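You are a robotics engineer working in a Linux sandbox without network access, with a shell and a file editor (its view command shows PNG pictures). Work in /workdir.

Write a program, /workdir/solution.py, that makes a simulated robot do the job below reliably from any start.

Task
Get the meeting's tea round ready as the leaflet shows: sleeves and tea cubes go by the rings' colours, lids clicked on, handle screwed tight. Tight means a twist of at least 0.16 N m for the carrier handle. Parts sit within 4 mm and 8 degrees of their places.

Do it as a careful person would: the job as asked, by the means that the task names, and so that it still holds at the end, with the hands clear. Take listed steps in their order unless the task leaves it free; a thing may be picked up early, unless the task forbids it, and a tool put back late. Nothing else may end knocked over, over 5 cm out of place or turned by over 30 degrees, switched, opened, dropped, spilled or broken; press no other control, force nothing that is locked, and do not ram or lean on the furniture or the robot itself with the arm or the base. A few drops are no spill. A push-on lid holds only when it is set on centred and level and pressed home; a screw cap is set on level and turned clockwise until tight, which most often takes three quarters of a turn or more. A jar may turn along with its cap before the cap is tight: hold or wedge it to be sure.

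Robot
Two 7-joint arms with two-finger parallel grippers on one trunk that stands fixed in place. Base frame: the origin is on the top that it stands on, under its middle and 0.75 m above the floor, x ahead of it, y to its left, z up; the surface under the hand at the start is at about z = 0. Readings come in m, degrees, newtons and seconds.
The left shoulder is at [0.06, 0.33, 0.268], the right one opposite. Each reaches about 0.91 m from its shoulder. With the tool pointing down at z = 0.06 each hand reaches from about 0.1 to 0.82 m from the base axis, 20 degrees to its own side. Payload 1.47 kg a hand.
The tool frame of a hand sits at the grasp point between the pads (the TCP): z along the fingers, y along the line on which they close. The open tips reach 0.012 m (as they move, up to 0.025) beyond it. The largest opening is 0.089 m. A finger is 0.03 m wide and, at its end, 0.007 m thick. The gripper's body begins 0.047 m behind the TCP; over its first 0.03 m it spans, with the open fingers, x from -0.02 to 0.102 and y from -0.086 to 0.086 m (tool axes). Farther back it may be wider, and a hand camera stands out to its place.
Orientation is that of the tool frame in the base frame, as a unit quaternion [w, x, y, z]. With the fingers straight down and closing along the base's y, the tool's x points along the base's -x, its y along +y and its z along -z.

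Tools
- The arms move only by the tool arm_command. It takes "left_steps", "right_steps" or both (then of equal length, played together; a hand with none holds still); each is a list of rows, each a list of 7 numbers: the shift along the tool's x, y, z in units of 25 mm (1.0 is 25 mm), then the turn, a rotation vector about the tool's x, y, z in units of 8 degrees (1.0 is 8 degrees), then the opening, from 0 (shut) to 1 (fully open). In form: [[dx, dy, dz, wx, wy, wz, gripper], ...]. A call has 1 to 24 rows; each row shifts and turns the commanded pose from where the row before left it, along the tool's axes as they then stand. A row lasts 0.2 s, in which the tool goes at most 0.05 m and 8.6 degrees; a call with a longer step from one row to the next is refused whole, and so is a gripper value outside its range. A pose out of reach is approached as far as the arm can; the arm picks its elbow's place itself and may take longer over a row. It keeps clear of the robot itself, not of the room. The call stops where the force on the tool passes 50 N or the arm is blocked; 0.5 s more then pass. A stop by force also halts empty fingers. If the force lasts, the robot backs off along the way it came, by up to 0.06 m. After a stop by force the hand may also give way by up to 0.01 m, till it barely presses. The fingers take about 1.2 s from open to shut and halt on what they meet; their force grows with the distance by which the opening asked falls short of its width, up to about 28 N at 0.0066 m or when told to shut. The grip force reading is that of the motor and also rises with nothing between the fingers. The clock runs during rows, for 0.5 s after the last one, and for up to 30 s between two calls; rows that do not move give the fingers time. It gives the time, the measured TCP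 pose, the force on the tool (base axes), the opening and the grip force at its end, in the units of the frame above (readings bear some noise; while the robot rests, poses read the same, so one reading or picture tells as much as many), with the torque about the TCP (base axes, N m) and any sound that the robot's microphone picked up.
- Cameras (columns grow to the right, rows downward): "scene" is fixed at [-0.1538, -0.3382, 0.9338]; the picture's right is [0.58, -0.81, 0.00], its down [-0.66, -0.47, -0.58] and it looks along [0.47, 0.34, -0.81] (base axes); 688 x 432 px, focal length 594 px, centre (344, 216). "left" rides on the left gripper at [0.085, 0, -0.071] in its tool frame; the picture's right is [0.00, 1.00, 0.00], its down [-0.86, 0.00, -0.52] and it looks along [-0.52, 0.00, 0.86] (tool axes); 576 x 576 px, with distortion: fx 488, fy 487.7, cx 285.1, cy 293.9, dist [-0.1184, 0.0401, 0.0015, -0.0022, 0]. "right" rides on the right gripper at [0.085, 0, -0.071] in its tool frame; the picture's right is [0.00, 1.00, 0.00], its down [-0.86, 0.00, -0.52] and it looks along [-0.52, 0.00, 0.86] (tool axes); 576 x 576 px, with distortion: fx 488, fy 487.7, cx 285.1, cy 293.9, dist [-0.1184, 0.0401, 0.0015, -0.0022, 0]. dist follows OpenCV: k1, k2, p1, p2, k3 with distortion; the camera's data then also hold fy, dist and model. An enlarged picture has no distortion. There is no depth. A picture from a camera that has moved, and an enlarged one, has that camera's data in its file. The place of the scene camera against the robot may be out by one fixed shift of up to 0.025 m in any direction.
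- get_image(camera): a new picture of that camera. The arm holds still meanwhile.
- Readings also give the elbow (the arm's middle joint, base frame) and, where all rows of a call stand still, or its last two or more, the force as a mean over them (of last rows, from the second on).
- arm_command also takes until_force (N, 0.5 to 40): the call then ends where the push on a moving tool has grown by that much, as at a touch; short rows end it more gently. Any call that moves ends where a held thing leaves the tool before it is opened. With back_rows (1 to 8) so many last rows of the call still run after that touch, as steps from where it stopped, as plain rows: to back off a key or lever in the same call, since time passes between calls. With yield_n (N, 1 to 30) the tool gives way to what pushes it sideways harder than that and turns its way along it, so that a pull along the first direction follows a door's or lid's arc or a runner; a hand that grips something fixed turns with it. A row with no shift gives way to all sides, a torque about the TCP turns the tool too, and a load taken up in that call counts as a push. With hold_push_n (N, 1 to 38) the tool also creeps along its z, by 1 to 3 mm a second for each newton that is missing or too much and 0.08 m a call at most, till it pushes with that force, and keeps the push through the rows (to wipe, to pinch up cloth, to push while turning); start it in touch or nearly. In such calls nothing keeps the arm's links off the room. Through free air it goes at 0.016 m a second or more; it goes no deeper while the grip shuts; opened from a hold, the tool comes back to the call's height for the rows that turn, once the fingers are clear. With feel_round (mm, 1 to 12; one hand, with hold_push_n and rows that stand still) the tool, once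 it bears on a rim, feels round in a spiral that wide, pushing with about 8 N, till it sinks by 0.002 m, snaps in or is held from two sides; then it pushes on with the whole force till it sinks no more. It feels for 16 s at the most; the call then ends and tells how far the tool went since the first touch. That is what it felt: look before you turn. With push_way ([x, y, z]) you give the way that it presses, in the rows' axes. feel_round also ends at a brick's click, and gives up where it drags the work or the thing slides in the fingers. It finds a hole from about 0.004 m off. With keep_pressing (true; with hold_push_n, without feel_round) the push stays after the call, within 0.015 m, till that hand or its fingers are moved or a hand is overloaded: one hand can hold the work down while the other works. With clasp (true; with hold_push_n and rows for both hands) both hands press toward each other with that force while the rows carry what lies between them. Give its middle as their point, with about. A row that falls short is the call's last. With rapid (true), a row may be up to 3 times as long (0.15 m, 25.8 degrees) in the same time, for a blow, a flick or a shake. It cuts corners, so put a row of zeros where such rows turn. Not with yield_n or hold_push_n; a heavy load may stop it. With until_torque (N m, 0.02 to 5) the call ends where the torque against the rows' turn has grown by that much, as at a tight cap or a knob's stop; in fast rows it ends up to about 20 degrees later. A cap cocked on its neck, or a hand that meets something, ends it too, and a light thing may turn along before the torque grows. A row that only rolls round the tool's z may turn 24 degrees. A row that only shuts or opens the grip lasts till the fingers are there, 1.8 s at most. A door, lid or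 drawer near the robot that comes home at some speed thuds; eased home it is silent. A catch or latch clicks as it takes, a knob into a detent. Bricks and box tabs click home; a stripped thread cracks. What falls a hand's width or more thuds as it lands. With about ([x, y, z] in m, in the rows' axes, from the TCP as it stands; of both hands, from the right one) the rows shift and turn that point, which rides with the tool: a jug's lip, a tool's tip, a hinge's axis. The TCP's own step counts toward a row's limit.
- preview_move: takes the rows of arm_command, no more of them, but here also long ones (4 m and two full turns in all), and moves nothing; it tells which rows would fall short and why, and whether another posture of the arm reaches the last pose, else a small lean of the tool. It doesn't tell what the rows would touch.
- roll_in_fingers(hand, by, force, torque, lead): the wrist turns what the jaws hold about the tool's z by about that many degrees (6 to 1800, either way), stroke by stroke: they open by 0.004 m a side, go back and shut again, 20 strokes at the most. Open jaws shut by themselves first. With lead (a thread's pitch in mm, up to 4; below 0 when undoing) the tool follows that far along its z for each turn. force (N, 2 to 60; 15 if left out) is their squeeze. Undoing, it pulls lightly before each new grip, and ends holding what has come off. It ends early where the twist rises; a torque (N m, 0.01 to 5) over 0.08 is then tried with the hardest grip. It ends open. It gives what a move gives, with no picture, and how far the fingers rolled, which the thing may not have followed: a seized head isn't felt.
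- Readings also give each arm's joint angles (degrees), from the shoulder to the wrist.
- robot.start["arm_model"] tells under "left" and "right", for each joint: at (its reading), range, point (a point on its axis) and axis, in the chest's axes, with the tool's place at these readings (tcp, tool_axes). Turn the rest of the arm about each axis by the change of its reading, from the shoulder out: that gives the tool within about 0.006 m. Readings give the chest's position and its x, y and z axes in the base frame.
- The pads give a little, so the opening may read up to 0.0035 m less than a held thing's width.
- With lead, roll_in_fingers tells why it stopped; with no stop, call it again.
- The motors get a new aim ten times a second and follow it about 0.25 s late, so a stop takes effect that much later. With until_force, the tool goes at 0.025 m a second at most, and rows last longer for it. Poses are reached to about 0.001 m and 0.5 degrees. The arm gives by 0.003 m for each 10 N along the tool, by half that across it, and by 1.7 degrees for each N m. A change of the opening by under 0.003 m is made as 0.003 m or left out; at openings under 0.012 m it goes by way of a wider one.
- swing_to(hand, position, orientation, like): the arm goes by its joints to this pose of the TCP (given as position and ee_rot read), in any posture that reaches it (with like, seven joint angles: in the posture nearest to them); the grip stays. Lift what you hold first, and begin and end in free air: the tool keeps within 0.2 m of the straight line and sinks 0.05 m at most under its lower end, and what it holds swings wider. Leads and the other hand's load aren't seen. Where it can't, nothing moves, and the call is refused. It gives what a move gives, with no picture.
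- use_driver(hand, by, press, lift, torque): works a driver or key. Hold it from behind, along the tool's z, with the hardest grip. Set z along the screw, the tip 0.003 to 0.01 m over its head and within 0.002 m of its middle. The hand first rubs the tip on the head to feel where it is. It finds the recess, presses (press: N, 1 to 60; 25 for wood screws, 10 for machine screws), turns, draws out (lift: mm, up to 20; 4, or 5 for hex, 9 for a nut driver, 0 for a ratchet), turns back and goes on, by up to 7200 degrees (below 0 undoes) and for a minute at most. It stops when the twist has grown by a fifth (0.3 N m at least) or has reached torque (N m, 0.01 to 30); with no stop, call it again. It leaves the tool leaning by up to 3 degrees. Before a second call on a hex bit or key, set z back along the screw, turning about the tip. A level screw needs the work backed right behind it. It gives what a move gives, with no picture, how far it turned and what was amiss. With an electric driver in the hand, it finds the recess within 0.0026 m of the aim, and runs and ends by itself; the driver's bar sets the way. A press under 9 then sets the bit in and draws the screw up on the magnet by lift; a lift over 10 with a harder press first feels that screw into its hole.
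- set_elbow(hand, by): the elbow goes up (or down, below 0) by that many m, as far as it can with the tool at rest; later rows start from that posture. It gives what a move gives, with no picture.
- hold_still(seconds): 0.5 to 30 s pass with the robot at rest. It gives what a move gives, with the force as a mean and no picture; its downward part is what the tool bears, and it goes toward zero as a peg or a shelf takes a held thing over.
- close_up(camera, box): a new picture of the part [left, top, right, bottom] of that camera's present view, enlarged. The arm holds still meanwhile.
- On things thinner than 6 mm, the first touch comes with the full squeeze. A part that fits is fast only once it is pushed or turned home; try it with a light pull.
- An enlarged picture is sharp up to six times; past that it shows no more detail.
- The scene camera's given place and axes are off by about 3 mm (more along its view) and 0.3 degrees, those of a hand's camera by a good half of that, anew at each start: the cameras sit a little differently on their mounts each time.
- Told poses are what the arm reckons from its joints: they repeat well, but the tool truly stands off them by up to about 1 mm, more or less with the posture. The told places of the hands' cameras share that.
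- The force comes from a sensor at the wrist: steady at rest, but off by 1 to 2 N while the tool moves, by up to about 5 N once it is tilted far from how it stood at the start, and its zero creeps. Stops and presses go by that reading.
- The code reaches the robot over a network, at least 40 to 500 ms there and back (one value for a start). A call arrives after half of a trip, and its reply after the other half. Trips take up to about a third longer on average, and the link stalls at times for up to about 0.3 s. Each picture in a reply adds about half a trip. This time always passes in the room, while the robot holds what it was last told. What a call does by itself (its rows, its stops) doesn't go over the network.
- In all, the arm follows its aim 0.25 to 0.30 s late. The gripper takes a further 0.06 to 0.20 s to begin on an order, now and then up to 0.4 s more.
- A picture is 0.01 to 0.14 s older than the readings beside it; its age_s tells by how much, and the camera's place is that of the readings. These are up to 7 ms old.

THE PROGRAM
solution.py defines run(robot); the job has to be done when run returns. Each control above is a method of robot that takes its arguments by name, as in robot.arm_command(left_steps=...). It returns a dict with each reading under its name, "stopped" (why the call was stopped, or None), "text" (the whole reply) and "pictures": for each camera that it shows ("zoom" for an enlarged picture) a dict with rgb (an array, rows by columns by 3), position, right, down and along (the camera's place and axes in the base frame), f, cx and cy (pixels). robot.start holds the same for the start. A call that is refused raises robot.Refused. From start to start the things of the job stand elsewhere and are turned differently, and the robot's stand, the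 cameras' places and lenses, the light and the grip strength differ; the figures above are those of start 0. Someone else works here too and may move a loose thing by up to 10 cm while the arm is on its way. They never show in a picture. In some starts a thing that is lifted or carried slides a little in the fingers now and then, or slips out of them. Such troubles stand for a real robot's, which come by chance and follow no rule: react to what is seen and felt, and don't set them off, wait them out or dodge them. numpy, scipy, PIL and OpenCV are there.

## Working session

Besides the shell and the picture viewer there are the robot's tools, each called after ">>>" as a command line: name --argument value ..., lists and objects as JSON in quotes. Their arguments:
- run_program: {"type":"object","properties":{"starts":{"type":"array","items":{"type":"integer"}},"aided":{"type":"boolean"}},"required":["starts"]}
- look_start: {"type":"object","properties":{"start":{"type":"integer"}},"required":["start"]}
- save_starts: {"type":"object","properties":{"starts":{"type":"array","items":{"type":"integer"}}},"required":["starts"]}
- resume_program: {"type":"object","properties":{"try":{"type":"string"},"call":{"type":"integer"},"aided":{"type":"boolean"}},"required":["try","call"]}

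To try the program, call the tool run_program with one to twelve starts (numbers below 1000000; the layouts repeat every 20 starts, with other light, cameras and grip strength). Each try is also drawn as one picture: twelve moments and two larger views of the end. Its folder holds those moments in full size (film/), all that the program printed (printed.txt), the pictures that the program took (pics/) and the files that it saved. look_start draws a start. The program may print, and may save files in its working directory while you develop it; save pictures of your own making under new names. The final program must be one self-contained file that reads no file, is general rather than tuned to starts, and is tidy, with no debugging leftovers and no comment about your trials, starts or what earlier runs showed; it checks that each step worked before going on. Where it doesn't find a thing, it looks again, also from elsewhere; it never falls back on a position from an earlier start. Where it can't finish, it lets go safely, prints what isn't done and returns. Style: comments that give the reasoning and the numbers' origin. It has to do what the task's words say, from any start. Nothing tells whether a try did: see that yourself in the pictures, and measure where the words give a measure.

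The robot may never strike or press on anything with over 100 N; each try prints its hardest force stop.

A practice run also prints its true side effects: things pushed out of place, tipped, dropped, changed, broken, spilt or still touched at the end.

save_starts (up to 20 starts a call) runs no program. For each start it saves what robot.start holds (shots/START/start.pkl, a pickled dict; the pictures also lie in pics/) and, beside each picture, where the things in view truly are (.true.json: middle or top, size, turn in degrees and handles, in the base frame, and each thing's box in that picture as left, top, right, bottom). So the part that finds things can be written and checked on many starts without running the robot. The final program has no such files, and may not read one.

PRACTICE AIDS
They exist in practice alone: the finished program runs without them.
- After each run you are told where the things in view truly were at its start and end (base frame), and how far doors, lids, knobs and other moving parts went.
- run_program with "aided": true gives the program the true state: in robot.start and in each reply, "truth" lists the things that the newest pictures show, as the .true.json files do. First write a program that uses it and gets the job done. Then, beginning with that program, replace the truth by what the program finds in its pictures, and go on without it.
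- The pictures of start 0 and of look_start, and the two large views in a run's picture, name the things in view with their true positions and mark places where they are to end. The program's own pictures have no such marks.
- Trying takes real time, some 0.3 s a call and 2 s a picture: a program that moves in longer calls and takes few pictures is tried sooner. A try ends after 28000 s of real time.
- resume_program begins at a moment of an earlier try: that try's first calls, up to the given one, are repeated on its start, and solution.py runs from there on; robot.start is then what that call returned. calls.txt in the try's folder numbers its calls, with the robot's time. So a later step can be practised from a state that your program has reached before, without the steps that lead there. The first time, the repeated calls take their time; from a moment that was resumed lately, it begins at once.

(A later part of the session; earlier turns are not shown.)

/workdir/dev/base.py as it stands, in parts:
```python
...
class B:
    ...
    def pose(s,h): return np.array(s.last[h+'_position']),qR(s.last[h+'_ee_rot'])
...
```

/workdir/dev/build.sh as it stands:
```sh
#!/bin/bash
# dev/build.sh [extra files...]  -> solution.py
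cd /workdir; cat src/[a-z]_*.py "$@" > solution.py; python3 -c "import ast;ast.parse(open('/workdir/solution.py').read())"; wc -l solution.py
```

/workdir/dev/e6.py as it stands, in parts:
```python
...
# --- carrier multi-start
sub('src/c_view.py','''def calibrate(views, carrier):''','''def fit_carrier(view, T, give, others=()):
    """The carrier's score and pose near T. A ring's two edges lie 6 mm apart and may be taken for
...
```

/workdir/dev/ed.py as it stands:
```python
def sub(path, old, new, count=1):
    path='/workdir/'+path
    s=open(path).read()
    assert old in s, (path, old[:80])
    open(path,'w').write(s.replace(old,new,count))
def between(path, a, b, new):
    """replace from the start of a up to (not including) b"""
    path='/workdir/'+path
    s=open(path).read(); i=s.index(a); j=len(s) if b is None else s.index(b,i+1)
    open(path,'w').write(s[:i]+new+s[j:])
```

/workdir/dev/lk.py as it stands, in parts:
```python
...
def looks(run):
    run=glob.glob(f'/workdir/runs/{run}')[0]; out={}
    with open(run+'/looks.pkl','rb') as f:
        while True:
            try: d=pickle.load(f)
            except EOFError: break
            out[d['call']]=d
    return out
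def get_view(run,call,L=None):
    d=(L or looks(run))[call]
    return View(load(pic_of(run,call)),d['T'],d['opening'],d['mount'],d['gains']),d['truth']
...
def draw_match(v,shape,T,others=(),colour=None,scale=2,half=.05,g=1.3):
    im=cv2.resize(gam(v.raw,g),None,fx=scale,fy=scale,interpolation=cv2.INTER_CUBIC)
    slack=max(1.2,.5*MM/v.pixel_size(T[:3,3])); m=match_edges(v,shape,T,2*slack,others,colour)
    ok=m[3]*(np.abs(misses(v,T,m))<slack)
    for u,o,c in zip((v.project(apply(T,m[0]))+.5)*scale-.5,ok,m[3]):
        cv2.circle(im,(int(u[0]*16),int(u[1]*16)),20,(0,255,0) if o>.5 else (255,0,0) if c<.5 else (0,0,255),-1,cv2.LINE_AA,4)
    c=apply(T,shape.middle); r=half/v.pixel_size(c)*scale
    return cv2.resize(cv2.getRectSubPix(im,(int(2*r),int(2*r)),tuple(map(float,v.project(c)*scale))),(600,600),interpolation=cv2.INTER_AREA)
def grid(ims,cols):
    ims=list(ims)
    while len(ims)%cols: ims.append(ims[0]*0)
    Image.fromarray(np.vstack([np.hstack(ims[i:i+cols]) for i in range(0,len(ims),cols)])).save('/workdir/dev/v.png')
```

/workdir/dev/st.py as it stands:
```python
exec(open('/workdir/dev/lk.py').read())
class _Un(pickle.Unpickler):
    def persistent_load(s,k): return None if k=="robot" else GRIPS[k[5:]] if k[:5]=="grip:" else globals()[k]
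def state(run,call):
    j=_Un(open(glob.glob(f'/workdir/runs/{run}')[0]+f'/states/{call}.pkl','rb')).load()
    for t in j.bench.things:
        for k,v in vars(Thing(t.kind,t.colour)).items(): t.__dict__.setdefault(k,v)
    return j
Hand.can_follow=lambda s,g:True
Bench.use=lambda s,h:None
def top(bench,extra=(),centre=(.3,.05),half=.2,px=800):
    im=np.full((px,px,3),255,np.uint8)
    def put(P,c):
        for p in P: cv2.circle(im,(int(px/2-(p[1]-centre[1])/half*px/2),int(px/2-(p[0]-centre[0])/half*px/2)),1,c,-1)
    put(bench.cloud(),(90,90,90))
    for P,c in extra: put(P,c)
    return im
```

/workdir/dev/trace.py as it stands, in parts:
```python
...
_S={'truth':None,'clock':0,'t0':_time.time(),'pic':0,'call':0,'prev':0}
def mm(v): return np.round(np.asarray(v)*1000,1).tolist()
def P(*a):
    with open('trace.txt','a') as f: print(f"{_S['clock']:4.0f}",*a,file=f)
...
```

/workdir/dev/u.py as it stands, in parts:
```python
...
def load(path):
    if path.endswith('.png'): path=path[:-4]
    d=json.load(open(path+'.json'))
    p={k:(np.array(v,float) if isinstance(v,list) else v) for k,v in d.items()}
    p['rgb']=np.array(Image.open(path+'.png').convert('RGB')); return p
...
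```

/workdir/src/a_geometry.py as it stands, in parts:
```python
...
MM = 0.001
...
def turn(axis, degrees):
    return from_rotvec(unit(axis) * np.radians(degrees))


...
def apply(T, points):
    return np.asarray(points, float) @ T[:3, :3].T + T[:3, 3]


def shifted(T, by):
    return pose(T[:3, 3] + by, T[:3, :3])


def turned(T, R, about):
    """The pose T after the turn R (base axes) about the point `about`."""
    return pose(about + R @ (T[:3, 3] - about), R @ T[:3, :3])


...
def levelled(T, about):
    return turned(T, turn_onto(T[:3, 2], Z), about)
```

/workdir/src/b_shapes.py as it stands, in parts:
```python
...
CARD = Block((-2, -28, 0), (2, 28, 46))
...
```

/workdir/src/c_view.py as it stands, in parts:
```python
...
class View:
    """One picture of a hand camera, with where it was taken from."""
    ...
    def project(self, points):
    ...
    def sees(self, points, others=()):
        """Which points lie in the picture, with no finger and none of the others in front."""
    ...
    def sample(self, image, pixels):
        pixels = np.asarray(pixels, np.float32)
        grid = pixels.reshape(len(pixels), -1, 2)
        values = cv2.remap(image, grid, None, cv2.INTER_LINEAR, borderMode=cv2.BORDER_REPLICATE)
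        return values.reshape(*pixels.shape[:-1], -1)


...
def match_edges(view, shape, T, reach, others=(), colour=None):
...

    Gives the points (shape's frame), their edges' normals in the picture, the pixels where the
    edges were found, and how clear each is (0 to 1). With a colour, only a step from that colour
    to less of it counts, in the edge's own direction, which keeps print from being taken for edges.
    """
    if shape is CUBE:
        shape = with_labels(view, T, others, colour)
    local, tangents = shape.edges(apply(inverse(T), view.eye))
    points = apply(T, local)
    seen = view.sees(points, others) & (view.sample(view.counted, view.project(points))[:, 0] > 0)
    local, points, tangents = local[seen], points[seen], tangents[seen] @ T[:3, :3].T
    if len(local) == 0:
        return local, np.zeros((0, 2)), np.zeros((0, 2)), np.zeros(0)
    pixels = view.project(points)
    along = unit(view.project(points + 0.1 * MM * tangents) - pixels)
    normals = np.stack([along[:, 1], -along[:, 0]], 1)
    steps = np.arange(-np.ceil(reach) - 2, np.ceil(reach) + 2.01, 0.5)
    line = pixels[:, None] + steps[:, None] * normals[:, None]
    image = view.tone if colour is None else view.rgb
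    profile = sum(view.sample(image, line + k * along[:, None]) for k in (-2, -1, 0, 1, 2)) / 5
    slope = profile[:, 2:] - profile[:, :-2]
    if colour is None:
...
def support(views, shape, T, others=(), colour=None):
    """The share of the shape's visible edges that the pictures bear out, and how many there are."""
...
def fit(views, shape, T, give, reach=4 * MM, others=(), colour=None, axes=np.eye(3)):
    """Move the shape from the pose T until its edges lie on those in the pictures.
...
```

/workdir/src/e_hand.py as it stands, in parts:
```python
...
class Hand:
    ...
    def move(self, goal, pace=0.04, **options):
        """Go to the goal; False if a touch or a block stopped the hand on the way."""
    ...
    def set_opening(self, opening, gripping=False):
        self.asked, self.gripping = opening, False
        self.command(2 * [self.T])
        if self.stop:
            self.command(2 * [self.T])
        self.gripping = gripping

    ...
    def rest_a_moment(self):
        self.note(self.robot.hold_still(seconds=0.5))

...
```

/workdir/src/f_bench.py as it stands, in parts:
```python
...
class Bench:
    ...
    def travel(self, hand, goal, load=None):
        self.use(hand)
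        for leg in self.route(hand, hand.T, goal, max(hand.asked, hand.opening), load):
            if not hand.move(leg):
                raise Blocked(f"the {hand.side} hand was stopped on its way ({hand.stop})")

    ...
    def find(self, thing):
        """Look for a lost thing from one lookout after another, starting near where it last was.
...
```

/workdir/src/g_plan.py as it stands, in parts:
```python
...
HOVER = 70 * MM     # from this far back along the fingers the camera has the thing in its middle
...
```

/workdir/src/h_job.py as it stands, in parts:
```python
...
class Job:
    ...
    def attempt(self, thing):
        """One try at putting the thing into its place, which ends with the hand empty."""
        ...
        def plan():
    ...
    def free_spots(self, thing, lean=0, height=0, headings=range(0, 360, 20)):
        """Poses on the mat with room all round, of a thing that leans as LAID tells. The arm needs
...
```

```bash
cd /workdir && python3 dev/ds.py 029 | cut -c1-700
```

```text
== 029_start122
DROP green cube at [432, 98, 134] |f249 S258/9s:[407,62,48] t0 err[-0.0,0.5,0.0] tt0 P:none P:none P:15/drag X |f273 S282/10s:[399,58,48] t4 err[-0.9,-0.3,-0.0] tt0 P:0/0
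DROP red cube at [403, 27, 135] |f293 S302/4s:[333,95,31] t0 err[-0.4,0.9,-0.0] tt0 P:11/10 P:11/10 => cup OK 0.12
DROP blue cube at [333, 2, 134] |f472 S481/10s:[303,-38,48] t0 err[-0.8,1.1,0.0] tt90 P:0/0 => blue cube OK 0.19
DROP card at [282, 48, 120] |f651 S660/6s:[252,118,31] t73 err[0.1,0.8,-0.4] tt76 P:none P:31/45 P:1/0 => card OK 0.10
DROP handle at [314, -147, 232] |f769 S778/50s:[297,-206,72] t0 P:0/0 => handle OK 0.07

END real2650 cpu223 mem242
== 029_start124
DROP green cube at [399, -17, 133] |f248 S258/12s:[378,-61,47] t3 err[0.4,0.7,-0.7] tt0 P:none P:none P:15/drag X |f271 S281/7s:[370,-120,20] t0 err[0.9,0.3,-0.0] tt90 P:1/30
DROP red cube at [328, 19, 139] |f292 S301/20s:[243,58,20] t0 err[0.1,-0.3,-0.0] tt90 P:12/12 => red cube OK 0.04
DROP blue cube at [272, -80, 136] |f373 S382/8s:[200,-130,20] t0 err[0.5,-0.2,-0.0] tt0 P:0/0 => blue cube OK 0.17
DROP card at [283, 0, 119] |f579 S588/5s:[265,33,33] t40 err[0.7,0.3,-2.3] tt40 P:none P:25/20 I592=0.46[263,32,33]t40 S592/8s:- X |f592 S601/1s:- S605/1s:- S610/1s:- S614/1s:- S619/1s:- S622/1s:- S627/1s:- S631/1s:- S634/7s:[277,38,58] t98 err[12.8,5.5,22.5] tt40 P:none P:48/52 I642=0.48[279,41,57]t104
Error: cannot reshape array of size 0 into shape (0,newaxis,2)

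END real1430 cpu181 mem232
== 029_start126
DROP red cube at [354, -26, 132] |f265 S274/6s:[361,-6,48] t0 err[-0.6,0.7,-0.0] tt90 P:none P:none P:15/drag X |f286 S295/11s:[455,13,19] t31 err[0.5,1.1,-0.6] tt150 P:14/12
DROP green cube at [384, 48, 134] |f315 S324/10s:[320,-23,48] t1 err[0.6,0.8,-0.4] tt90 P:13/12 => green cube OK 0.43
DROP blue cube at [265, -62, 140] |f359 S368/10s:[221,-116,20] t0 err[0.3,0.5,0.0] tt90 P:30/30 => blue cube OK 0.37
DROP card at [233, -1, 118] |f592 S602/4s:[201,32,13] t74 err[0.1,1.1,-1.3] tt79 P:none P:none P:14/30 I606=0.64[205,31,10]t90 P:none P:none P:7/15 I613=0.00[208,30,10]t90
Error: cannot reshape array of size 0 into shape (0,newaxis,2)

END real1549 cpu155 mem238
== 029_start128
DROP green cube at [382, 5, 134] |f257 S267/7s:[359,-76,20] t0 err[0.4,0.1,-0.0] tt90 P:0/0 => green cube OK 0.25
DROP red cube at [431, 1, 134] |f301 S310/8s:[379,11,48] t0 err[0.1,-0.1,0.0] tt90 P:0/0 P:0/0 => red cube OK 0.35
DROP blue cube at [221, -169, 134] |f368 REFUSED swing_to it found no way there; nothing mo S379/6s:[223,-169,20] t0 err[-0.6,0.2,0.0] tt0 P:0/0 => blue cube OK 0.17
SLIP |f487 S496/30s:[460,283,16] t0 err[-0.5,0.2,-0.6] tt0 P:0/0 P:0/0 => lid OK 0.18
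DROP card at [281, 50, 121] |f562 S571/4s:[254,82,13] t83 err[2.7,0.5,-1.0] tt79 P:none P:none P:7/0 P:none P:none P:12/0 X P:none P:none P:8/0 P:none P:35/52 X P:none P:30/60 P:none P:56/30 P:none P:29/60 P:none P:34/52
SLIP GAVE UP the card would not go into its place P:none P:29/60 I684=0.49[266,-92,14]t92 S684/1s:- X |f684 S690/2s:[253,-97,23] t89 P:none P:29/60 P:none P:29/60 P:0/0
DROP handle at [390, -24, 232] |f727 S736/22s:- S740/19s:- S745/21s:- S750/29s:- S754/32s:- S758/18s:- S762/32s:- S765/33s:- S769/30s:- S773/35s:- S777/32s:- S780/15s:- S784/31s:- S789/32s:- S793/21s:- S796/30s:- S800/27s:- S804/29s:- S807/35s:- |f807 S815/13s:- S819/20s:- S823/17s:- S828/22s:- S832/21s:- S836/21s:- S840/21s:- S843/19s:- S847/24s:- S851/31s:- S855/24s:- S858/8s:- S862/31s:- S867/31s:- S871/20s:- S874/29s:- S878/26s:- S882/30s:- S885/35s:- GAVE UP the handle was not found
END real3335 cpu1144 mem429
== 029_start130
DROP red cube at [382, 143, 134] |f262 S271/4s:[333,203,31] t0 err[0.1,0.2,0.0] tt90 P:11/10 P:11/10 => cup OK 0.14
DROP green cube at [432, 197, 133] |f398 S408/8s:[393,129,48] t0 err[0.0,-0.2,-0.0] tt90 P:none P:0/0 P:0/0 => green cube OK 0.24
DROP blue cube at [340, 102, 171] |f480 S489/1s:[330,106,31] t0 err[-0.1,0.4,0.0] tt90 => adopt blue cube OK 0
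DROP card at [282, 149, 118] |f651 S661/4s:[251,153,15] t109 err[-0.1,0.3,-1.4] tt74 P:none P:none P:none P:30/drag X |f675 S684/4s:[241,149,17] t87 err[-0.2,-0.1,-0.2] tt89 P:none P:none P:none P:30/drag X |f697 REFUSED swing_to it found no way there; nothing mo S707/4s:[240,149,16] t89 err[-0.3,1.0,-1.1] tt89 P:none P:none P:none P:30/drag X |f722 S731/4s:[239,147,17] t87 err[0.0,0.8,0.4] tt88 P:none P:none P:none P:30/drag X |f747 REFUSED swing_to it found no way there; nothing mo S757/3s:[238,146,16] t91 err[0.0,1.0,-1.2] tt88 P:none P:none P:none P:30/drag X GAVE UP the card would not go into its place P:0/0
DROP handle at [320, 128, 232] |f785 S794/46s:[252,9,23] t89 P:none P:37/52 P:0/0 => handle OK 0.09

END real2926 cpu207 mem236
== 029_start131
DROP red cube at [333, 48, 135] |f264 S273/8s:[249,88,18] t4 err[-0.9,-0.9,-1.6] tt0 P:4/0 P:0/0 => red cube OK 0.09
DROP green cube at [312, -51, 134] |f347 S357/8s:[245,-172,20] t0 err[0.5,-1.2,-0.0] tt90 P:0/0 => green cube OK 0.24
DROP blue cube at [335, 2, 135] |f393 S402/8s:[314,-38,48] t4 err[0.8,-0.7,0.2] tt0 P:none P:4/0 P:30/30 => blue cube OK 0.10
DROP card at [283, 51, 120] |f600 S610/2s:[270,61,30] t13 err[-0.2,-0.3,-0.7] tt13 P:none P:1/12 P:none P:11/20 I619=0.62[266,64,35]t26 X P:none P:4/12
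SLIP X P:none P:12/20 P:none P:8/38 X P:none P:13/0 P:none P:5/12 P:1/0 => card OK 0.14
SLIP |f740 S749/18s:[345,-279,71] t0 P:0/0 => handle OK 0.05

END real2370 cpu179 mem235
== 029_start134
SLIP |f208 S217/16s:[407,-92,38] t0 err[-0.4,-0.5,0.1] tt0 P:11/10 => cup OK 0.07
DROP green cube at [328, -62, 134] |f276 S285/8s:[287,-123,20] t0 err[-0.7,0.2,0.0] tt0 P:0/0 => green cube OK 0.12
DROP blue cube at [334, 2, 133] |f319 S329/10s:[304,-81,20] t0 err[0.6,-0.0,-0.1] tt180 P:0/0 => blue cube OK 0.30
DROP red cube at [288, 76, 135] |f364 S374/4s:[148,114,12] t0 P:0/0 => red cube OK 0.35
DROP card at [227, 99, 118] |f571 S580/3s:[187,98,8] t110 err[-1.0,-0.7,-0.9] tt106 P:none P:none P:20/0 P:none P:none P:12/0 P:none P:28/60
SLIP X P:none P:29/60 P:1/0 => card OK 0.19
DROP handle at [382, 50, 232] |f740 S750/38s:[495,227,19] t85 P:none P:33/52
SLIP |f761 S770/33s:[501,241,19] t84 P:none P:24/60 P:0/0 => handle OK 0.03

END real2632 cpu223 mem430
== 029_start137
DROP red cube at [381, -1, 132] |f257 S266/9s:[341,31,54] t44 err[0.0,-0.6,0.8] tt46 P:32/12 => red cube OK 0.42
DROP blue cube at [285, 0, 134] |f355 S365/11s:[235,-12,48] t3 err[0.2,0.0,-0.4] tt0 P:3/0 P:0/0 => blue cube OK 0.30
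DROP green cube at [293, 41, 134] |f402 S411/9s:[233,1,48] t0 err[0.0,-0.4,-0.1] tt90 P:none P:0/0 P:0/0 => green cube OK 0.06
DROP card at [232, 48, 146] |f600 S610/3s:[172,107,22] t84 err[0.3,0.5,0.5] tt90 P:none P:none P:6/0 P:none P:none P:3/0 P:none P:35/52 P:none P:34/52
SLIP |f647 S656/2s:[361,388,10] t90 err[1.3,0.9,-0.0] tt90 P:none P:30/60 P:1/0 => card OK 0.16
DROP handle at [317, 12, 232] |f746 S755/27s:- S759/29s:- S765/20s:- S769/36s:[370,-299,23] t89 P:none P:37/52 P:0/0 => handle OK 0.03

END real2849 cpu255 mem234
```

```bash
cd /workdir
for r in 128 134 137; do echo == $r; awk '/DROP card/{f=1} /take handle/{f=0} f' runs/029_start$r/trace.txt | grep -vE "NONE|^ *[0-9]+ take" | cut -c1-150 | sed 's/inspect/i/; s/plan card //; s/cpu[0-9.]*//' | head -48; done
```

```text
== 128
 842 DROP card at [281, 50, 121]
 844 find card state f562
 855 search#571  found ['card@[254,82,13] t83 err[2.7,0.5,-1.0] tt79 yaw-20'] missing []
 855 left lean7/0 roll53/23 open70 goal[391, 302]  
 864   i#575 card 0.91 @[252,81,13] t79 err[1.3,-0.1,-0.9] tt79 yaw-23 
 864 left lean12/0 roll52/23 open70 goal[391, 302]  
 871   i#580 card 0.98 @[251,81,13] t79 err[-0.4,-0.0,-0.9] tt79 yaw-2 
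 876   i#585 card 1.00 @[251,77,12] t82 err[-0.0,-0.8,-1.1] tt82 yaw-2 
 876   take FAILED card
 876 left lean8/0 roll53/23 open70 goal[391, 302]  
 880   i#589 card 1.00 @[251,77,12] t81 err[-0.1,-0.8,-1.2] tt82 yaw-2 
 885   i#592 card 0.94 @[251,77,12] t82 err[-0.3,-0.7,-1.3] tt82 yaw-2 
 894   load#598 card 1.0 1.0 @[413,310,23] t90 err[-1.4,-0.2,-0.7] tt90 yaw-63 w 55.9 moved [-0.4, 0.1, 1.5]
 908   i#607 card 1.00 @[413,310,8] t87 err[-1.5,-0.1,-1.8] tt90 yaw3 
 908 left lean35/52 roll23/46 open70 goal[413, 310]  
 912   i#611 card 0.93 @[410,309,9] t86 err[-4.0,-1.2,-1.3] tt90 yaw-1 
 917   i#614 card 0.75 @[413,310,10] t90 err[-0.6,-0.1,-0.3] tt90 yaw-32 
 922   i#619 card 0.79 @[414,309,10] t90 err[0.2,-0.0,-0.1] tt90 yaw-4 
 922   take FAILED card
 922 left lean30/60 roll23/46 open70 goal[413, 310]  
 925   i#623 card 1.00 @[413,309,9] t90 err[-1.2,-0.4,-1.3] tt90 yaw36 
 930   i#626 card 1.00 @[413,309,9] t90 err[-1.2,-0.4,-0.9] tt90 yaw-9 
 938   load#632 card 1.0 1.0 @[412,310,45] t0 err[-0.3,-0.2,-1.9] tt0 yaw0 w 55.9 moved [-0.7, -0.2, -0.4]
 954   i#642 card 1.00 @[392,294,8] t86 err[0.3,-0.2,-2.2] tt90 yaw0 
 954 left lean56/30 roll48/22 open70 goal[413, 310]  
 957   i#646 card 1.00 @[393,294,8] t86 err[0.5,-0.2,-1.9] tt90 yaw-2 
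 962   i#649 card 1.00 @[392,293,8] t89 err[-0.2,-1.0,-1.7] tt90 yaw26 
 970   load#655 card 1.0 1.0 @[411,310,44] t1 err[-1.2,-0.2,-0.9] tt0 yaw1 w 55.9 moved [-0.1, -0.0, 2.1]
 985   i#665 card 1.00 @[434,318,9] t89 err[-1.3,-0.3,-1.5] tt90 yaw11 
 985 left lean29/60 roll21/46 open70 goal[413, 310]  
 988   i#669 card 0.98 @[432,317,9] t86 err[-3.5,-0.9,-1.3] tt90 yaw3 
 988 left lean34/52 roll21/46 open70 goal[413, 310]  
 994   i#674 card 0.73 @[427,316,9] t86 err[-8.0,-2.4,-1.2] tt90 yaw12 
 999    #677  | the held thing left the tool [417.7, 307.4, 69.6] w 48.6 F [0.0, 0.1, -0.1] M 0.0
 999 GAVE UP the card would not go into its place
== 134
 853 DROP card at [227, 99, 118]
 855 find card state f571
 866 search#580  found ['card@[187,98,8] t110 err[-1.0,-0.7,-0.9] tt106 yaw-5'] missing []
 866 right lean20/0 roll111/1 open70 goal[391, -218]  
 875   i#584 card 1.00 @[190,99,8] t102 err[2.0,-0.2,-1.0] tt106 yaw-8 
 875 right lean12/0 roll112/1 open70 goal[391, -218]  
 882   i#589 card 0.98 @[190,99,8] t102 err[1.9,-0.5,-0.9] tt106 yaw-6 
 893   load#595 card 0.94 0.94 @[411,-210,25] t90 err[-2.0,-0.6,-0.9] tt93 yaw-14 w 56.1 moved [0.5, -0.1, -0.1]
 908   i#605 card 1.00 @[412,-209,8] t88 err[-1.5,-0.5,-1.7] tt90 yaw3 
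 908 right lean28/60 roll1/-30 open70 goal[412, -140]  
 914   i#611 card 0.96 @[409,-210,9] t86 err[-3.7,-1.2,-1.1] tt90 yaw-2 
 918   i#614 card 0.75 @[408,-211,9] t86 err[-5.1,-1.9,-1.2] tt90 yaw1 
 921    #615  | the held thing left the tool [412.6, -208.3, 38.7] w 50.5 F [0.1, -0.3, -0.3] M 0.0
 927   i#620 card 1.00 @[411,-209,9] t89 err[-1.1,-0.0,-1.2] tt90 yaw6 
 927   take FAILED card
 927 right lean29/60 roll1/-30 open70 goal[412, -140]  
 932   i#626 card 1.00 @[411,-209,9] t89 err[-1.4,-0.1,-1.1] tt90 yaw-4 
 937   i#629 card 1.00 @[411,-209,10] t90 err[-0.6,-0.0,-0.2] tt90 yaw2 
 946   load#635 card 1.0 1.0 @[414,-140,45] t1 err[0.7,0.0,-2.0] tt1 yaw0 w 56.1 moved [-0.3, -0.5, 1.6]
 964   i#646 card 1.00 @[414,-141,29] t1 err[1.9,0.4,-1.6] tt0 yaw1 
 964 right lean1/0 roll62/30 open18 goal[282, 50]  
 970   i#651 card 1.00 @[412,-140,31] t0 err[0.2,1.0,-0.0] tt0 yaw1 
 975   i#654 card 0.93 @[412,-140,31] t0 err[0.1,1.5,-0.0] tt0 yaw1 
 982   load#660 card 1.0 1.0 @[283,48,80] t1 err[-0.5,-0.3,-0.8] tt0 yaw0 w 4.0 moved [-1.7, -0.1, 0.7]
 982   aim [282.1, 50.0] carrier [382.1, 50.4] 0.2 0.98
 993    #667  hold_push_n=5 |  [282.6, 49.5, 98.8] w 4.0 F [-1.1, -3.4, 3.9] M -0.02
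 996    #668  hold_push_n=8 feel_round=3 | it sank and bears again, or is held from two sides the right tool went since the first touch=[-0.0008, 0.00
 996   enter True -0.9 at [281.9, 49.4] F [0.3, -0.8, 0.2] stop
1000   i#672 card 1.00 @[282,51,59] t0 err[-0.0,0.8,0.0] tt0 yaw0 
1000   => card OK 0.19
== 137
 977 DROP card at [232, 48, 146]
 979 find card state f600
 994 search#610  found ['card@[172,107,22] t84 err[0.3,0.5,0.5] tt90 yaw19'] missing []
 994 left lean6/0 roll23/11 open70 goal[340, 372]  
1002   i#614 card 1.00 @[172,107,20] t87 err[-0.0,1.0,-1.8] tt90 yaw12 
1002 left lean3/0 roll23/11 open70 goal[340, 372]  
1009   i#619 card 0.95 @[172,107,20] t89 err[0.1,1.3,-1.6] tt90 yaw2 
1018   load#625 card 1.0 1.0 @[363,380,25] t89 err[-0.1,0.0,-0.9] tt90 yaw-3 w 55.9 moved [1.0, -0.5, -0.1]
1035   i#635 card 1.00 @[362,382,8] t87 err[0.2,0.6,-1.5] tt90 yaw6 
1035 left lean35/52 roll10/54 open70 goal[362, 380]  
1039   i#639 card 0.95 @[359,380,9] t86 err[-2.7,-0.5,-1.5] tt90 yaw-1 
1039 left lean34/52 roll10/54 open70 goal[362, 380]  
1046   i#644 card 0.73 @[356,379,8] t86 err[-6.2,-1.6,-1.5] tt90 yaw6 
1051    #647  | the held thing left the tool [359.6, 373.8, 71.3] w 48.4 F [0.7, 0.6, 0.0] M 0.04
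1051 find card state f647
1065 search#656  found ['card@[361,388,10] t90 err[1.3,0.9,-0.0] tt90 yaw79'] missing []
1065 left lean30/60 roll14/54 open70 goal[362, 380]  
1073   i#660 card 1.00 @[360,387,9] t89 err[-0.1,0.3,-1.5] tt90 yaw7 
1078   i#663 card 1.00 @[360,387,9] t89 err[-0.2,0.0,-1.1] tt90 yaw2 
1088   load#669 card 0.92 0.92 @[362,382,44] t0 err[0.1,1.0,-3.0] tt1 yaw0 w 55.9 moved [-0.8, -0.4, 1.8]
1106   i#679 card 1.00 @[362,381,29] t1 err[0.8,1.3,-2.3] tt0 yaw-0 
1106 left lean1/0 roll-40/-32 open18 goal[232, 50]  
1113   i#684 card 1.00 @[363,380,31] t0 err[1.7,-0.1,-0.0] tt0 yaw-0 
1118   i#687 card 1.00 @[363,380,31] t0 err[2.2,-0.5,-0.0] tt0 yaw-0 
1128   load#693 card 1.0 1.0 @[232,52,80] t0 err[-0.5,0.5,-1.2] tt0 yaw-0 w 3.9 moved [-2.1, 0.1, 1.0]
1128   aim [231.8, 49.9] carrier [331.8, 49.9] 0.0 0.99
1135   enter True -1.1 at [231.6, 50.5] F [0.6, 1.1, 1.5] 
1139   i#700 card 1.00 @[232,49,59] t0 err[-0.3,-1.0,0.0] tt0 yaw1 
1139   => card OK 0.16
```

```bash
cd /workdir && grep -n "take card" runs/029_start128/trace.txt; ls runs/029_start128/states | tr '\n' ' '; echo; ls start0/pics pics | head -20; ls runs/009_start7 runs/005_start9 2>/dev/null | head -20; python3 - <<'EOF'
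import json,glob
for f in glob.glob('/workdir/shots/*/pics/000_scene.true.json')[:1]:
    d=json.load(open(f)); d=d if isinstance(d,list) else d.get('things',d)
    print([u for u in d if 'card' in u['name']])
EOF
cat dev/x0.py | head -30; cat dev/pics.py
```

```text
193: 828 take card call 551 real1193
200: 855 take card call 571 real1223
211: 876 take card call 585 real1246
219: 908 take card call 607 real1298
226: 922 take card call 619 real1315
233: 954 take card call 642 real1363
240: 985 take card call 665 real1410
101.pkl 126.pkl 146.pkl 169.pkl 193.pkl 219.pkl 242.pkl 267.pkl 290.pkl 310.pkl 335.pkl 358.pkl 379.pkl 411.pkl 441.pkl 473.pkl 496.pkl 522.pkl 551.pkl 56.pkl 571.pkl 585.pkl 607.pkl 619.pkl 642.pkl 665.pkl 677.pkl 690.pkl 715.pkl 79.pkl f257.pkl f301.pkl f368.pkl f487.pkl f562.pkl f684.pkl f727.pkl f807.pkl 
pics:

start0/pics:
000_left.json
000_left.png
000_right.json
000_right.png
000_scene.json
000_scene.png
runs/005_start9:
calls.txt
film.png
printed.txt
solution.py

runs/009_start7:
calls.txt
film.png
printed.txt
solution.py
zooms.pkl
[{'name': 'room card', 'centre': [0.222, 0.05, 0.031], 'size': [0.056, 0.004, 0.046], 'yaw': -90.0, 'tilt': 0, 'foot_top_z': [0.008, 0.054], 'box': [312, 240, 343, 251]}]

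# ---- dev helpers
import pickle, time
LOG=[]
def P(*a): print(*a,flush=True)
def mm(v): return np.round(np.asarray(v)*1000,1).tolist()
def rep(tag,h,r):
    extra={k:v for k,v in r.items() if not k.startswith(('left','right','chest')) and k not in('text','pictures','truth','clock','stopped')}
    P(f"{tag}: t{r['clock']:.0f} p{mm(h.T[:3,3])} tip{(h.T[2,3]+h.T[2,2]*tip_reach(h.opening))*1000:.1f} w{h.opening*1000:.1f} gf{r[h.side+'_gripper_force']} F{np.round(h.force,1).tolist()} M{r[h.side+'_moment']} stop={r['stopped']} {extra if extra else ''}")
def snap(tag,h,near=None,rad=0.06):
    r=h.robot.get_image(camera=h.side); pic=r['pictures'][h.side]
    LOG.append((tag,h.side,pic,h.T.copy(),h.opening,r.get('truth'))); pickle.dump(LOG,open('log.pkl','wb'))
    if near is not None:
        for t in r.get('truth') or []:
            if length((np.array(t['centre'])-near)[:2])<rad: P('    ',tag,t['name'],mm(t['centre']),'yaw',t['yaw'],'tilt',t['tilt'])
    return View(pic,h.T,h.opening)
def zoom(tag,h,point,half):
    pic=h.robot.get_image(camera=h.side)['pictures'][h.side]; v=View(pic,h.T,h.opening)
    u=v.project(np.array(point,float)); w=half/v.pixel_size(np.array(point))
    z=h.robot.close_up(camera=h.side,box=[int(max(0,u[0]-w)),int(max(0,u[1]-w)),int(min(576,u[0]+w)),int(min(576,u[1]+w))])['pictures']['zoom']
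    LOG.append((tag,h.side,z,h.T.copy(),h.opening,None)); pickle.dump(LOG,open('log.pkl','wb'))
def at(xy,tip,w,yaw): return pose([xy[0],xy[1],tip+tip_reach(w)],pointing(yaw))
def tail(r):
    P('      >>',' | '.join(l for l in r['text'].split('\n') if not l.startswith(('left','right','chest','clock','truth'))))
import glob,re,os
def pic_of(run,call):
    """file of the picture that call number `call` took"""
    run=glob.glob(f'/workdir/runs/{run}')[0]
    calls=[int(l.split()[0]) for l in open(run+'/calls.txt') if 'get_image' in l or 'close_up' in l]
    files=sorted((f for f in glob.glob(run+'/pics/*.png') if not os.path.basename(f).startswith('000_')),key=lambda f:int(os.path.basename(f).split('_')[0]))
    assert len(files)==len(calls),(len(files),len(calls))
    return files[calls.index(call)]
if __name__=='__main__':
    import sys
    print(' '.join(pic_of(sys.argv[1],int(c)) for c in sys.argv[2:]))
```

```bash
cd /workdir && python3 - <<'EOF'
exec(open('dev/ed.py').read())
sub('src/c_view.py','''    points = apply(T, local)
    seen = view.sees(points, others) & (view.sample(view.counted, view.project(points))[:, 0] > 0)
    local, points, tangents = local[seen], points[seen], tangents[seen] @ T[:3, :3].T
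''','''    points = apply(T, local)
    seen = view.sees(points, others)
    if seen.any():
        seen &= view.sample(view.counted, view.project(points))[:, 0] > 0
    local, points, tangents = local[seen], points[seen], tangents[seen] @ T[:3, :3].T
''')
EOF
cat > dev/x6.py <<'EOF'

# ---- dev: card stand-up loop
def _card_truth(h,tag):
    r=h.robot.get_image(camera=h.side)
    u=[u for u in r.get('truth') or [] if 'card' in u['name']]
    P('   T',tag,f"#{_S['call']}",*[(mm(x['centre']),'tilt',x['tilt'],'yaw',x['yaw']) for x in u],'F',h.force.tolist(),'w',mm(h.opening))
def _let_go(j,h,opening,back=HOVER):
    held=j.bench.held
    if held: h.rest_a_moment(); _card_truth(h,'before')
    h.set_opening(opening); j.bench.held=None
    if held: _card_truth(h,'opened')
    h.move(h.T@pose(-back*Z))
Job.let_go=_let_go
def _put(j,t,plan,place,rec):
    spot=j.free_spots(t)[_S['k']%3*18+_S['k']*5%18][:3,3]; _S['k']+=1
    T=turned(pose(spot+12*MM*Z,levelled(t.T,t.middle)[:3,:3]),turn(t.T[:3,1],25*(-1)**_S['k']),spot)
    j.bench.travel(plan.hand,T@plan.hold,plan.load(t)); plan.hand.set_opening(.07); plan.hand.move(shifted(plan.hand.T,.05*Z)); P('STOOD, dropped again'); raise Slipped
Job.put=_put
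def _loop(j):
    _S['k']=0; card=[t for t in j.bench.things if t.kind=='card'][0]
    for n in range(14):
        card.failures=0; card.tries=card.tries[-1:]
        if card.lost and not j.bench.find(card): break
        j.attempt(card)
Job.run=_loop
EOF
dev/build.sh dev/trace.py dev/x6.py; echo /workdir/runs/029_start128/states/607.pkl > dev/resume.txt
```

```text
2239 solution.py
```

>>> resume_program --try "029_start128" --call 607 --aided true

```text
start 128: the program ran to its end; ended at 1308 s after 285 calls; force stops 0; side effects: none; picture: runs/030_start128/film.png
truly, at the start (base frame, m): green cup sleeve middle [0.357, 0.21, 0.022], turned -90.0 degrees; small tea cup middle [0.452, 0.305, 0.038], turned -90.0 degrees; green tea cube middle [0.233, -0.281, 0.02], turned -72.0 degrees; red cup sleeve middle [0.452, -0.11, 0.022], turned -90.0 degrees; small tea cup middle [0.483, -0.218, 0.038], turned 66.0 degrees; red tea cube middle [0.223, 0.16, 0.02], turned 166.0 degrees; yellow cup sleeve middle [0.357, -0.11, 0.022], turned -90.0 degrees; small tea cup middle [0.24, 0.384, 0.038], turned 12.0 degrees; yellow tea cube middle [0.194, 0.284, 0.02], turned 52.0 degrees; blue cup sleeve middle [0.452, 0.21, 0.022], turned -90.0 degrees; small tea cup middle [0.317, -0.206, 0.038], turned 99.0 degrees; blue tea cube middle [0.221, -0.168, 0.02], turned -133.0 degrees; room card middle [0.222, 0.1, 0.031], turned -90.0 degrees; cup lid middle [0.485, 0.434, 0.015], turned 62.0 degrees; cup lid middle [0.509, -0.307, 0.015], turned -2.0 degrees; cup lid middle [0.359, 0.299, 0.017], turned 97.0 degrees
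truly, at the end (base frame, m): green cup sleeve middle [0.431, 0.098, 0.044], turned -56.0 degrees; red cup sleeve middle [0.43, 0.003, 0.044], turned -93.0 degrees; yellow cup sleeve middle [0.335, 0.098, 0.044], turned -76.0 degrees; blue cup sleeve middle [0.335, 0.003, 0.044], turned -120.0 degrees; room card middle [0.44, -0.176, 0.01], turned -113.0 degrees; cup lid middle [0.431, 0.098, 0.078], turned -92.0 degrees; cup lid middle [0.431, 0.003, 0.078], turned -90.0 degrees; cup lid middle [0.335, 0.097, 0.079], turned -93.0 degrees; cup lid middle [0.335, 0.003, 0.078], turned -88.0 degrees; carrier handle middle [0.254, -0.093, 0.023], turned -87.0 degrees; wireless charging pad middle [0.36, -0.575, 0.005], turned -90.0 degrees; mobile phone middle [0.35, -0.715, 0.004], turned -6.0 degrees; charging pad cord middle [0.5, -0.657, 0.002]; tea towel middle [0.446, 0.765, 0.003], its own corners [[0.32, 0.865, 0.001], [0.319, 0.859, 0.003], [0.327, 0.86, 0.004], [0.33, 0.863, 0.007]], 26% lying open
Not in place: card, handle.
```

```bash
cd /workdir; grep -vE "NONE|^ *[0-9]+ take card" runs/030_start128/trace.txt | sed 's/inspect/i/; s/plan card //; s/cpu[0-9.]*//; s/ card / /; s/roll[-0-9/]* open[0-9]*//' | cut -c1-130 | head -110
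```

```text
   0 left lean35/52  goal[413, 310]  
 910   i#611 0.01 @[408,306,10] t90 err[155.5,221.8,0.0] tt90 yaw-18 LOST
 910 search#611  found [] missing ['card']
 910   take FAILED card
 922 search#620  found ['card@[254,100,41] t72 err[1.8,15.5,31.1] tt90 yaw-25'] missing []
 922 left lean40/38  goal[413, 310]  
 934   i#624 0.23 @[252,101,41] t71 err[-0.3,17.2,31.3] tt90 yaw-27 LOST
 934 search#624  found ['card@[246,49,34] t99 err[-6.5,-34.8,24.2] tt90 yaw85'] missing []
 934   take FAILED card
 934   take FAILED card
 950 search#633  found ['card@[254,84,10] t90 err[1.5,-0.1,-0.0] tt90 yaw83'] missing []
 950 left lean0/0  goal[319, -218]  
 959   i#637 0.93 @[252,83,9] t89 err[0.4,-0.5,-1.5] tt90 yaw-38 
 964   i#640 0.85 @[257,83,9] t90 err[4.5,-0.6,-1.2] tt90 yaw-3 
 966   i#643 0.83 @[256,83,9] t90 err[3.8,-0.6,-1.2] tt90 yaw-73 
 974   load#649 0.92 1.0 @[337,-211,23] t90 err[0.8,-0.2,-1.7] tt90 yaw-16 w 55.9 moved [3.5, -0.2, 1.9]
 986    T before #656 ([336.0, -212.0, 10.0], 'tilt', 90, 'yaw', -70.0) F [0.1, 0.2, 0.4] w 55.9
 988    T opened #658 ([336.0, -212.0, 10.0], 'tilt', 90, 'yaw', -70.0) F [0.2, 0.1, 0.2] w 70.3
 990   i#661 0.96 @[337,-212,9] t93 err[1.1,0.3,-1.5] tt90 yaw0 
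 996 right lean33/60  goal[410, -210]  
1000   i#667 1.00 @[334,-212,9] t89 err[-1.6,-0.4,-1.2] tt90 yaw-16 
1000 right lean29/60  goal[410, -210]  
1007   i#672 1.00 @[335,-212,9] t90 err[-1.2,-0.2,-0.8] tt90 yaw-47 
1016   load#678 1.0 1.0 @[412,-210,47] t0 err[0.7,-1.1,-1.4] tt0 yaw0 w 55.9 moved [1.1, 0.6, 1.3]
1028    T before #685 ([411.0, -209.0, 33.0], 'tilt', 1, 'yaw', -109.0) F [0.8, 0.3, -0.4] w 55.9
1029    T opened #687 ([434.0, -217.0, 10.0], 'tilt', 90, 'yaw', -109.0) F [0.7, 0.3, -0.4] w 69.9
1031   i#690 1.00 @[435,-218,9] t93 err[1.1,-1.0,-1.3] tt90 yaw-5 
1038 left lean3/0  goal[391, 302]  refused2 (the arm would meet the robot's body; sho)
1045   i#702 1.00 @[433,-217,8] t89 err[-1.2,-0.1,-2.1] tt90 yaw10 
1051 right lean29/60  goal[410, -210]  
1059   i#709 1.00 @[432,-217,9] t90 err[-1.9,0.4,-0.6] tt90 yaw-51 
1068   load#715 0.98 0.98 @[412,-212,46] t0 err[0.8,-0.7,-1.0] tt1 yaw0 w 55.9 moved [1.1, 0.5, 1.0]
1070    #716  | the arm was blocked (arm near the robot's body) [386.3, -202.0, 50.3] w 55.9 F [0.6, 0.3, -0.6] M -0.06
1071    #717  | the arm was blocked (arm near the robot's body) [386.2, -202.2, 49.8] w 55.9 F [0.5, 0.2, -0.3] M -0.05
1072    #718  | the arm was blocked (arm near the robot's body) [386.3, -202.1, 49.8] w 55.9 F [0.7, 0.3, -0.5] M -0.04
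1073    #719  | the arm was blocked (arm near the robot's body) [386.2, -202.2, 49.7] w 55.9 F [0.8, 0.3, -0.3] M -0.07
1083    T before #723 ([410.0, -212.0, 31.0], 'tilt', 0, 'yaw', -110.0) F [0.9, 0.0, 2.2] w 55.9
1084    T opened #725 ([433.0, -220.0, 10.0], 'tilt', 90, 'yaw', -110.0) F [0.5, 0.3, -0.4] w 69.9
1087   i#728 1.00 @[435,-221,9] t91 err[1.9,-1.0,-1.5] tt90 yaw-1 
1087 right lean31/60  goal[410, -210]  
1092   i#732 1.00 @[432,-220,9] t90 err[-1.5,-0.1,-1.0] tt90 yaw-11 
1092 right lean30/60  goal[410, -210]  
1098   i#737 1.00 @[432,-220,10] t90 err[-0.5,-0.3,-0.2] tt90 yaw-5 
1106   load#743 0.93 0.93 @[411,-211,46] t1 err[0.5,-0.8,-0.9] tt0 yaw0 w 55.9 moved [0.2, 0.4, 1.3]
1120    T before #752 ([411.0, -211.0, 31.0], 'tilt', 1, 'yaw', -110.0) F [0.7, 0.2, 0.2] w 55.9
1121    T opened #754 ([410.0, -211.0, 31.0], 'tilt', 1, 'yaw', -110.0) F [0.7, 0.2, -0.4] w 69.9
1124   i#757 1.00 @[412,-211,30] t1 err[1.8,-0.5,-1.5] tt0 yaw-0 
1124 right lean1/0  goal[282, 49]  
1130   i#762 1.00 @[410,-210,31] t0 err[0.4,0.8,-0.0] tt0 yaw-0 
1135   i#765 0.85 @[411,-210,31] t0 err[0.9,1.0,-0.0] tt0 yaw0 
1143 STOOD, dropped again
1155 search#780  found ['card@[385,-203,10] t90 err[-0.7,-0.5,0.0] tt90 yaw-54'] missing []
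1155 right lean52/38  goal[340, -210]  
1165   i#784 1.00 @[387,-203,8] t87 err[1.1,-0.9,-1.5] tt90 yaw-11 
1165 right lean57/30  goal[340, -210]  
1172   i#789 1.00 @[386,-203,10] t90 err[0.3,-0.6,-0.1] tt90 yaw19 
1178   i#794 0.43 @[386,-202,10] t86 err[-3.5,-11.0,-0.1] tt90 yaw-6 LOST
1178 search#794  found ['card@[391,-191,9] t86 err[1.6,0.1,-1.2] tt90 yaw-8'] missing []
1178   take FAILED card
1178 plan drag right lean0/drag [50.0, 0.0, 0.0]
1187   i#798 1.00 @[388,-192,7] t90 err[-1.3,-0.6,-2.6] tt90 yaw58 
1202    #806  hold_push_n=3 |  [437.8, -192.1, 36.3] w 0.0 F [-0.7, 0.1, 3.1] M 0.01
1203   take FAILED card
1215 search#816  found ['card@[438,-192,10] t90 err[-1.0,-0.5,-0.0] tt90 yaw90'] missing []
1215 right lean60/30  goal[340, -210]  
1225   i#820 1.00 @[440,-192,9] t86 err[1.2,-1.3,-1.4] tt90 yaw-5 
1225 right lean56/30  goal[340, -210]  
1232   i#825 1.00 @[438,-191,10] t90 err[-0.6,-0.4,-0.1] tt90 yaw8 
1237   i#830 1.00 @[442,-185,8] t87 err[1.6,-0.5,-1.5] tt90 yaw-2 
1237   take FAILED card
1237 right lean57/30  goal[340, -210]  
1240   i#834 1.00 @[442,-186,9] t86 err[1.7,-0.6,-1.3] tt90 yaw-7 
1245   i#837 1.00 @[441,-185,10] t90 err[0.7,-0.0,-0.1] tt90 yaw12 
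1250   i#842 1.00 @[440,-186,8] t87 err[0.9,-0.5,-1.6] tt90 yaw-5 
1250   take FAILED card
1250 right lean57/30  goal[340, -210]  
1253   i#846 1.00 @[440,-186,9] t87 err[1.2,-0.3,-1.4] tt90 yaw-5 
1258   i#849 1.00 @[439,-186,10] t90 err[0.1,0.1,-0.1] tt90 yaw12 
1263   i#854 1.00 @[441,-182,8] t87 err[1.4,-0.7,-1.6] tt90 yaw-8 
1263   take FAILED card
1263 right lean57/30  goal[340, -210]  
1266   i#858 1.00 @[441,-182,9] t86 err[1.2,-0.8,-1.4] tt90 yaw-5 
1271   i#861 1.00 @[440,-181,10] t90 err[0.1,-0.3,-0.1] tt90 yaw6 
1276   i#866 1.00 @[439,-186,9] t87 err[1.6,-0.4,-1.4] tt90 yaw-7 
1276   take FAILED card
1276 right lean57/30  goal[340, -210]  
1279   i#870 1.00 @[438,-186,9] t86 err[1.5,-0.4,-1.4] tt90 yaw-6 
1284   i#873 1.00 @[437,-186,10] t90 err[0.5,0.0,-0.1] tt90 yaw15 
1289   i#878 1.00 @[440,-180,8] t87 err[1.3,-0.7,-1.6] tt90 yaw-9 
1289   take FAILED card
1289 right lean57/30  goal[340, -210]  
1292   i#882 1.00 @[440,-180,8] t87 err[1.4,-0.9,-1.5] tt90 yaw-6 
1297   i#885 1.00 @[439,-179,10] t90 err[0.3,-0.2,-0.1] tt90 yaw15 
1302   i#890 1.00 @[442,-176,9] t86 err[1.6,-0.2,-1.5] tt90 yaw-4 
1302   take FAILED card
1308 END real1870  mem129
```

```bash
cd /workdir && cat > /tmp/t2.py <<'EOF'
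exec(open('/workdir/dev/st.py').read())
run='030_start128'; L=looks(run)
import pics
calls=[int(l.split()[0]) for l in open('/workdir/runs/'+run+'/calls.txt') if 'get_image' in l]
files=sorted(f for f in glob.glob('/workdir/runs/'+run+'/pics/*.png'))
print(len(calls),len(files),calls[:3],files[:4])
EOF
python3 /tmp/t2.py
```

```text
172 59 [5, 8, 11] ['/workdir/runs/030_start128/pics/663_left.png', '/workdir/runs/030_start128/pics/668_left.png', '/workdir/runs/030_start128/pics/672_left.png', '/workdir/runs/030_start128/pics/676_left.png']
```

```bash
cd /workdir && cat > dev/pics.py <<'EOF'
import glob,re,os
def pic_of(run,call):
    """file of the picture that call number `call` took"""
    run=glob.glob(f'/workdir/runs/{run}')[0]
    calls=[int(l.split()[0]) for l in open(run+'/calls.txt') if 'get_image' in l or 'close_up' in l]
    files=sorted((f for f in glob.glob(run+'/pics/*.png') if not os.path.basename(f).startswith('000_')),key=lambda f:int(os.path.basename(f).split('_')[0]))
    return files[calls.index(call)-len(calls)]
if __name__=='__main__':
    import sys
    print(' '.join(pic_of(sys.argv[1],int(c)) for c in sys.argv[2:]))
EOF
cat > /tmp/t2.py <<'EOF'
exec(open('/workdir/dev/st.py').read())
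run='030_start128'; L=looks(run); ims=[]
for c in (661,667,672,820,825,757):
    v,tr=get_view(run,c,L); u=[u for u in tr if 'card' in u['name']][0]
    best=None
    for a in range(0,360,10):
        R=turn(Z,a)@turn(Y,u['tilt']); T=pose(np.array(u['centre'])-R@CARD.middle,R)
        T=fit([v],CARD,T,(1,1,.05,.05,.05,20),3*MM,colour='orange'); s=support([v],CARD,T,colour='orange')[0]
        if best is None or s>best[0]: best=s,T
    print(c,round(best[0],2),np.round((apply(best[1],CARD.middle)-u['centre'])*1000,1))
    ims.append(draw_match(v,CARD,best[1],colour='orange',scale=3,half=.042))
grid([cv2.resize(i,(500,500)) for i in ims],3)
EOF
python3 /tmp/t2.py
```

```text
661 0.75 [ 1.   0.2 -0. ]
667 0.89 [-0.4  0.1 -0. ]
672 0.79 [-0.1  0.5 -0. ]
820 0.79 [ 1.2 -1.3 -0. ]
825 0.92 [-0.5 -0.3 -0. ]
757 0.77 [ 0.9 -0.2 -0. ]
```

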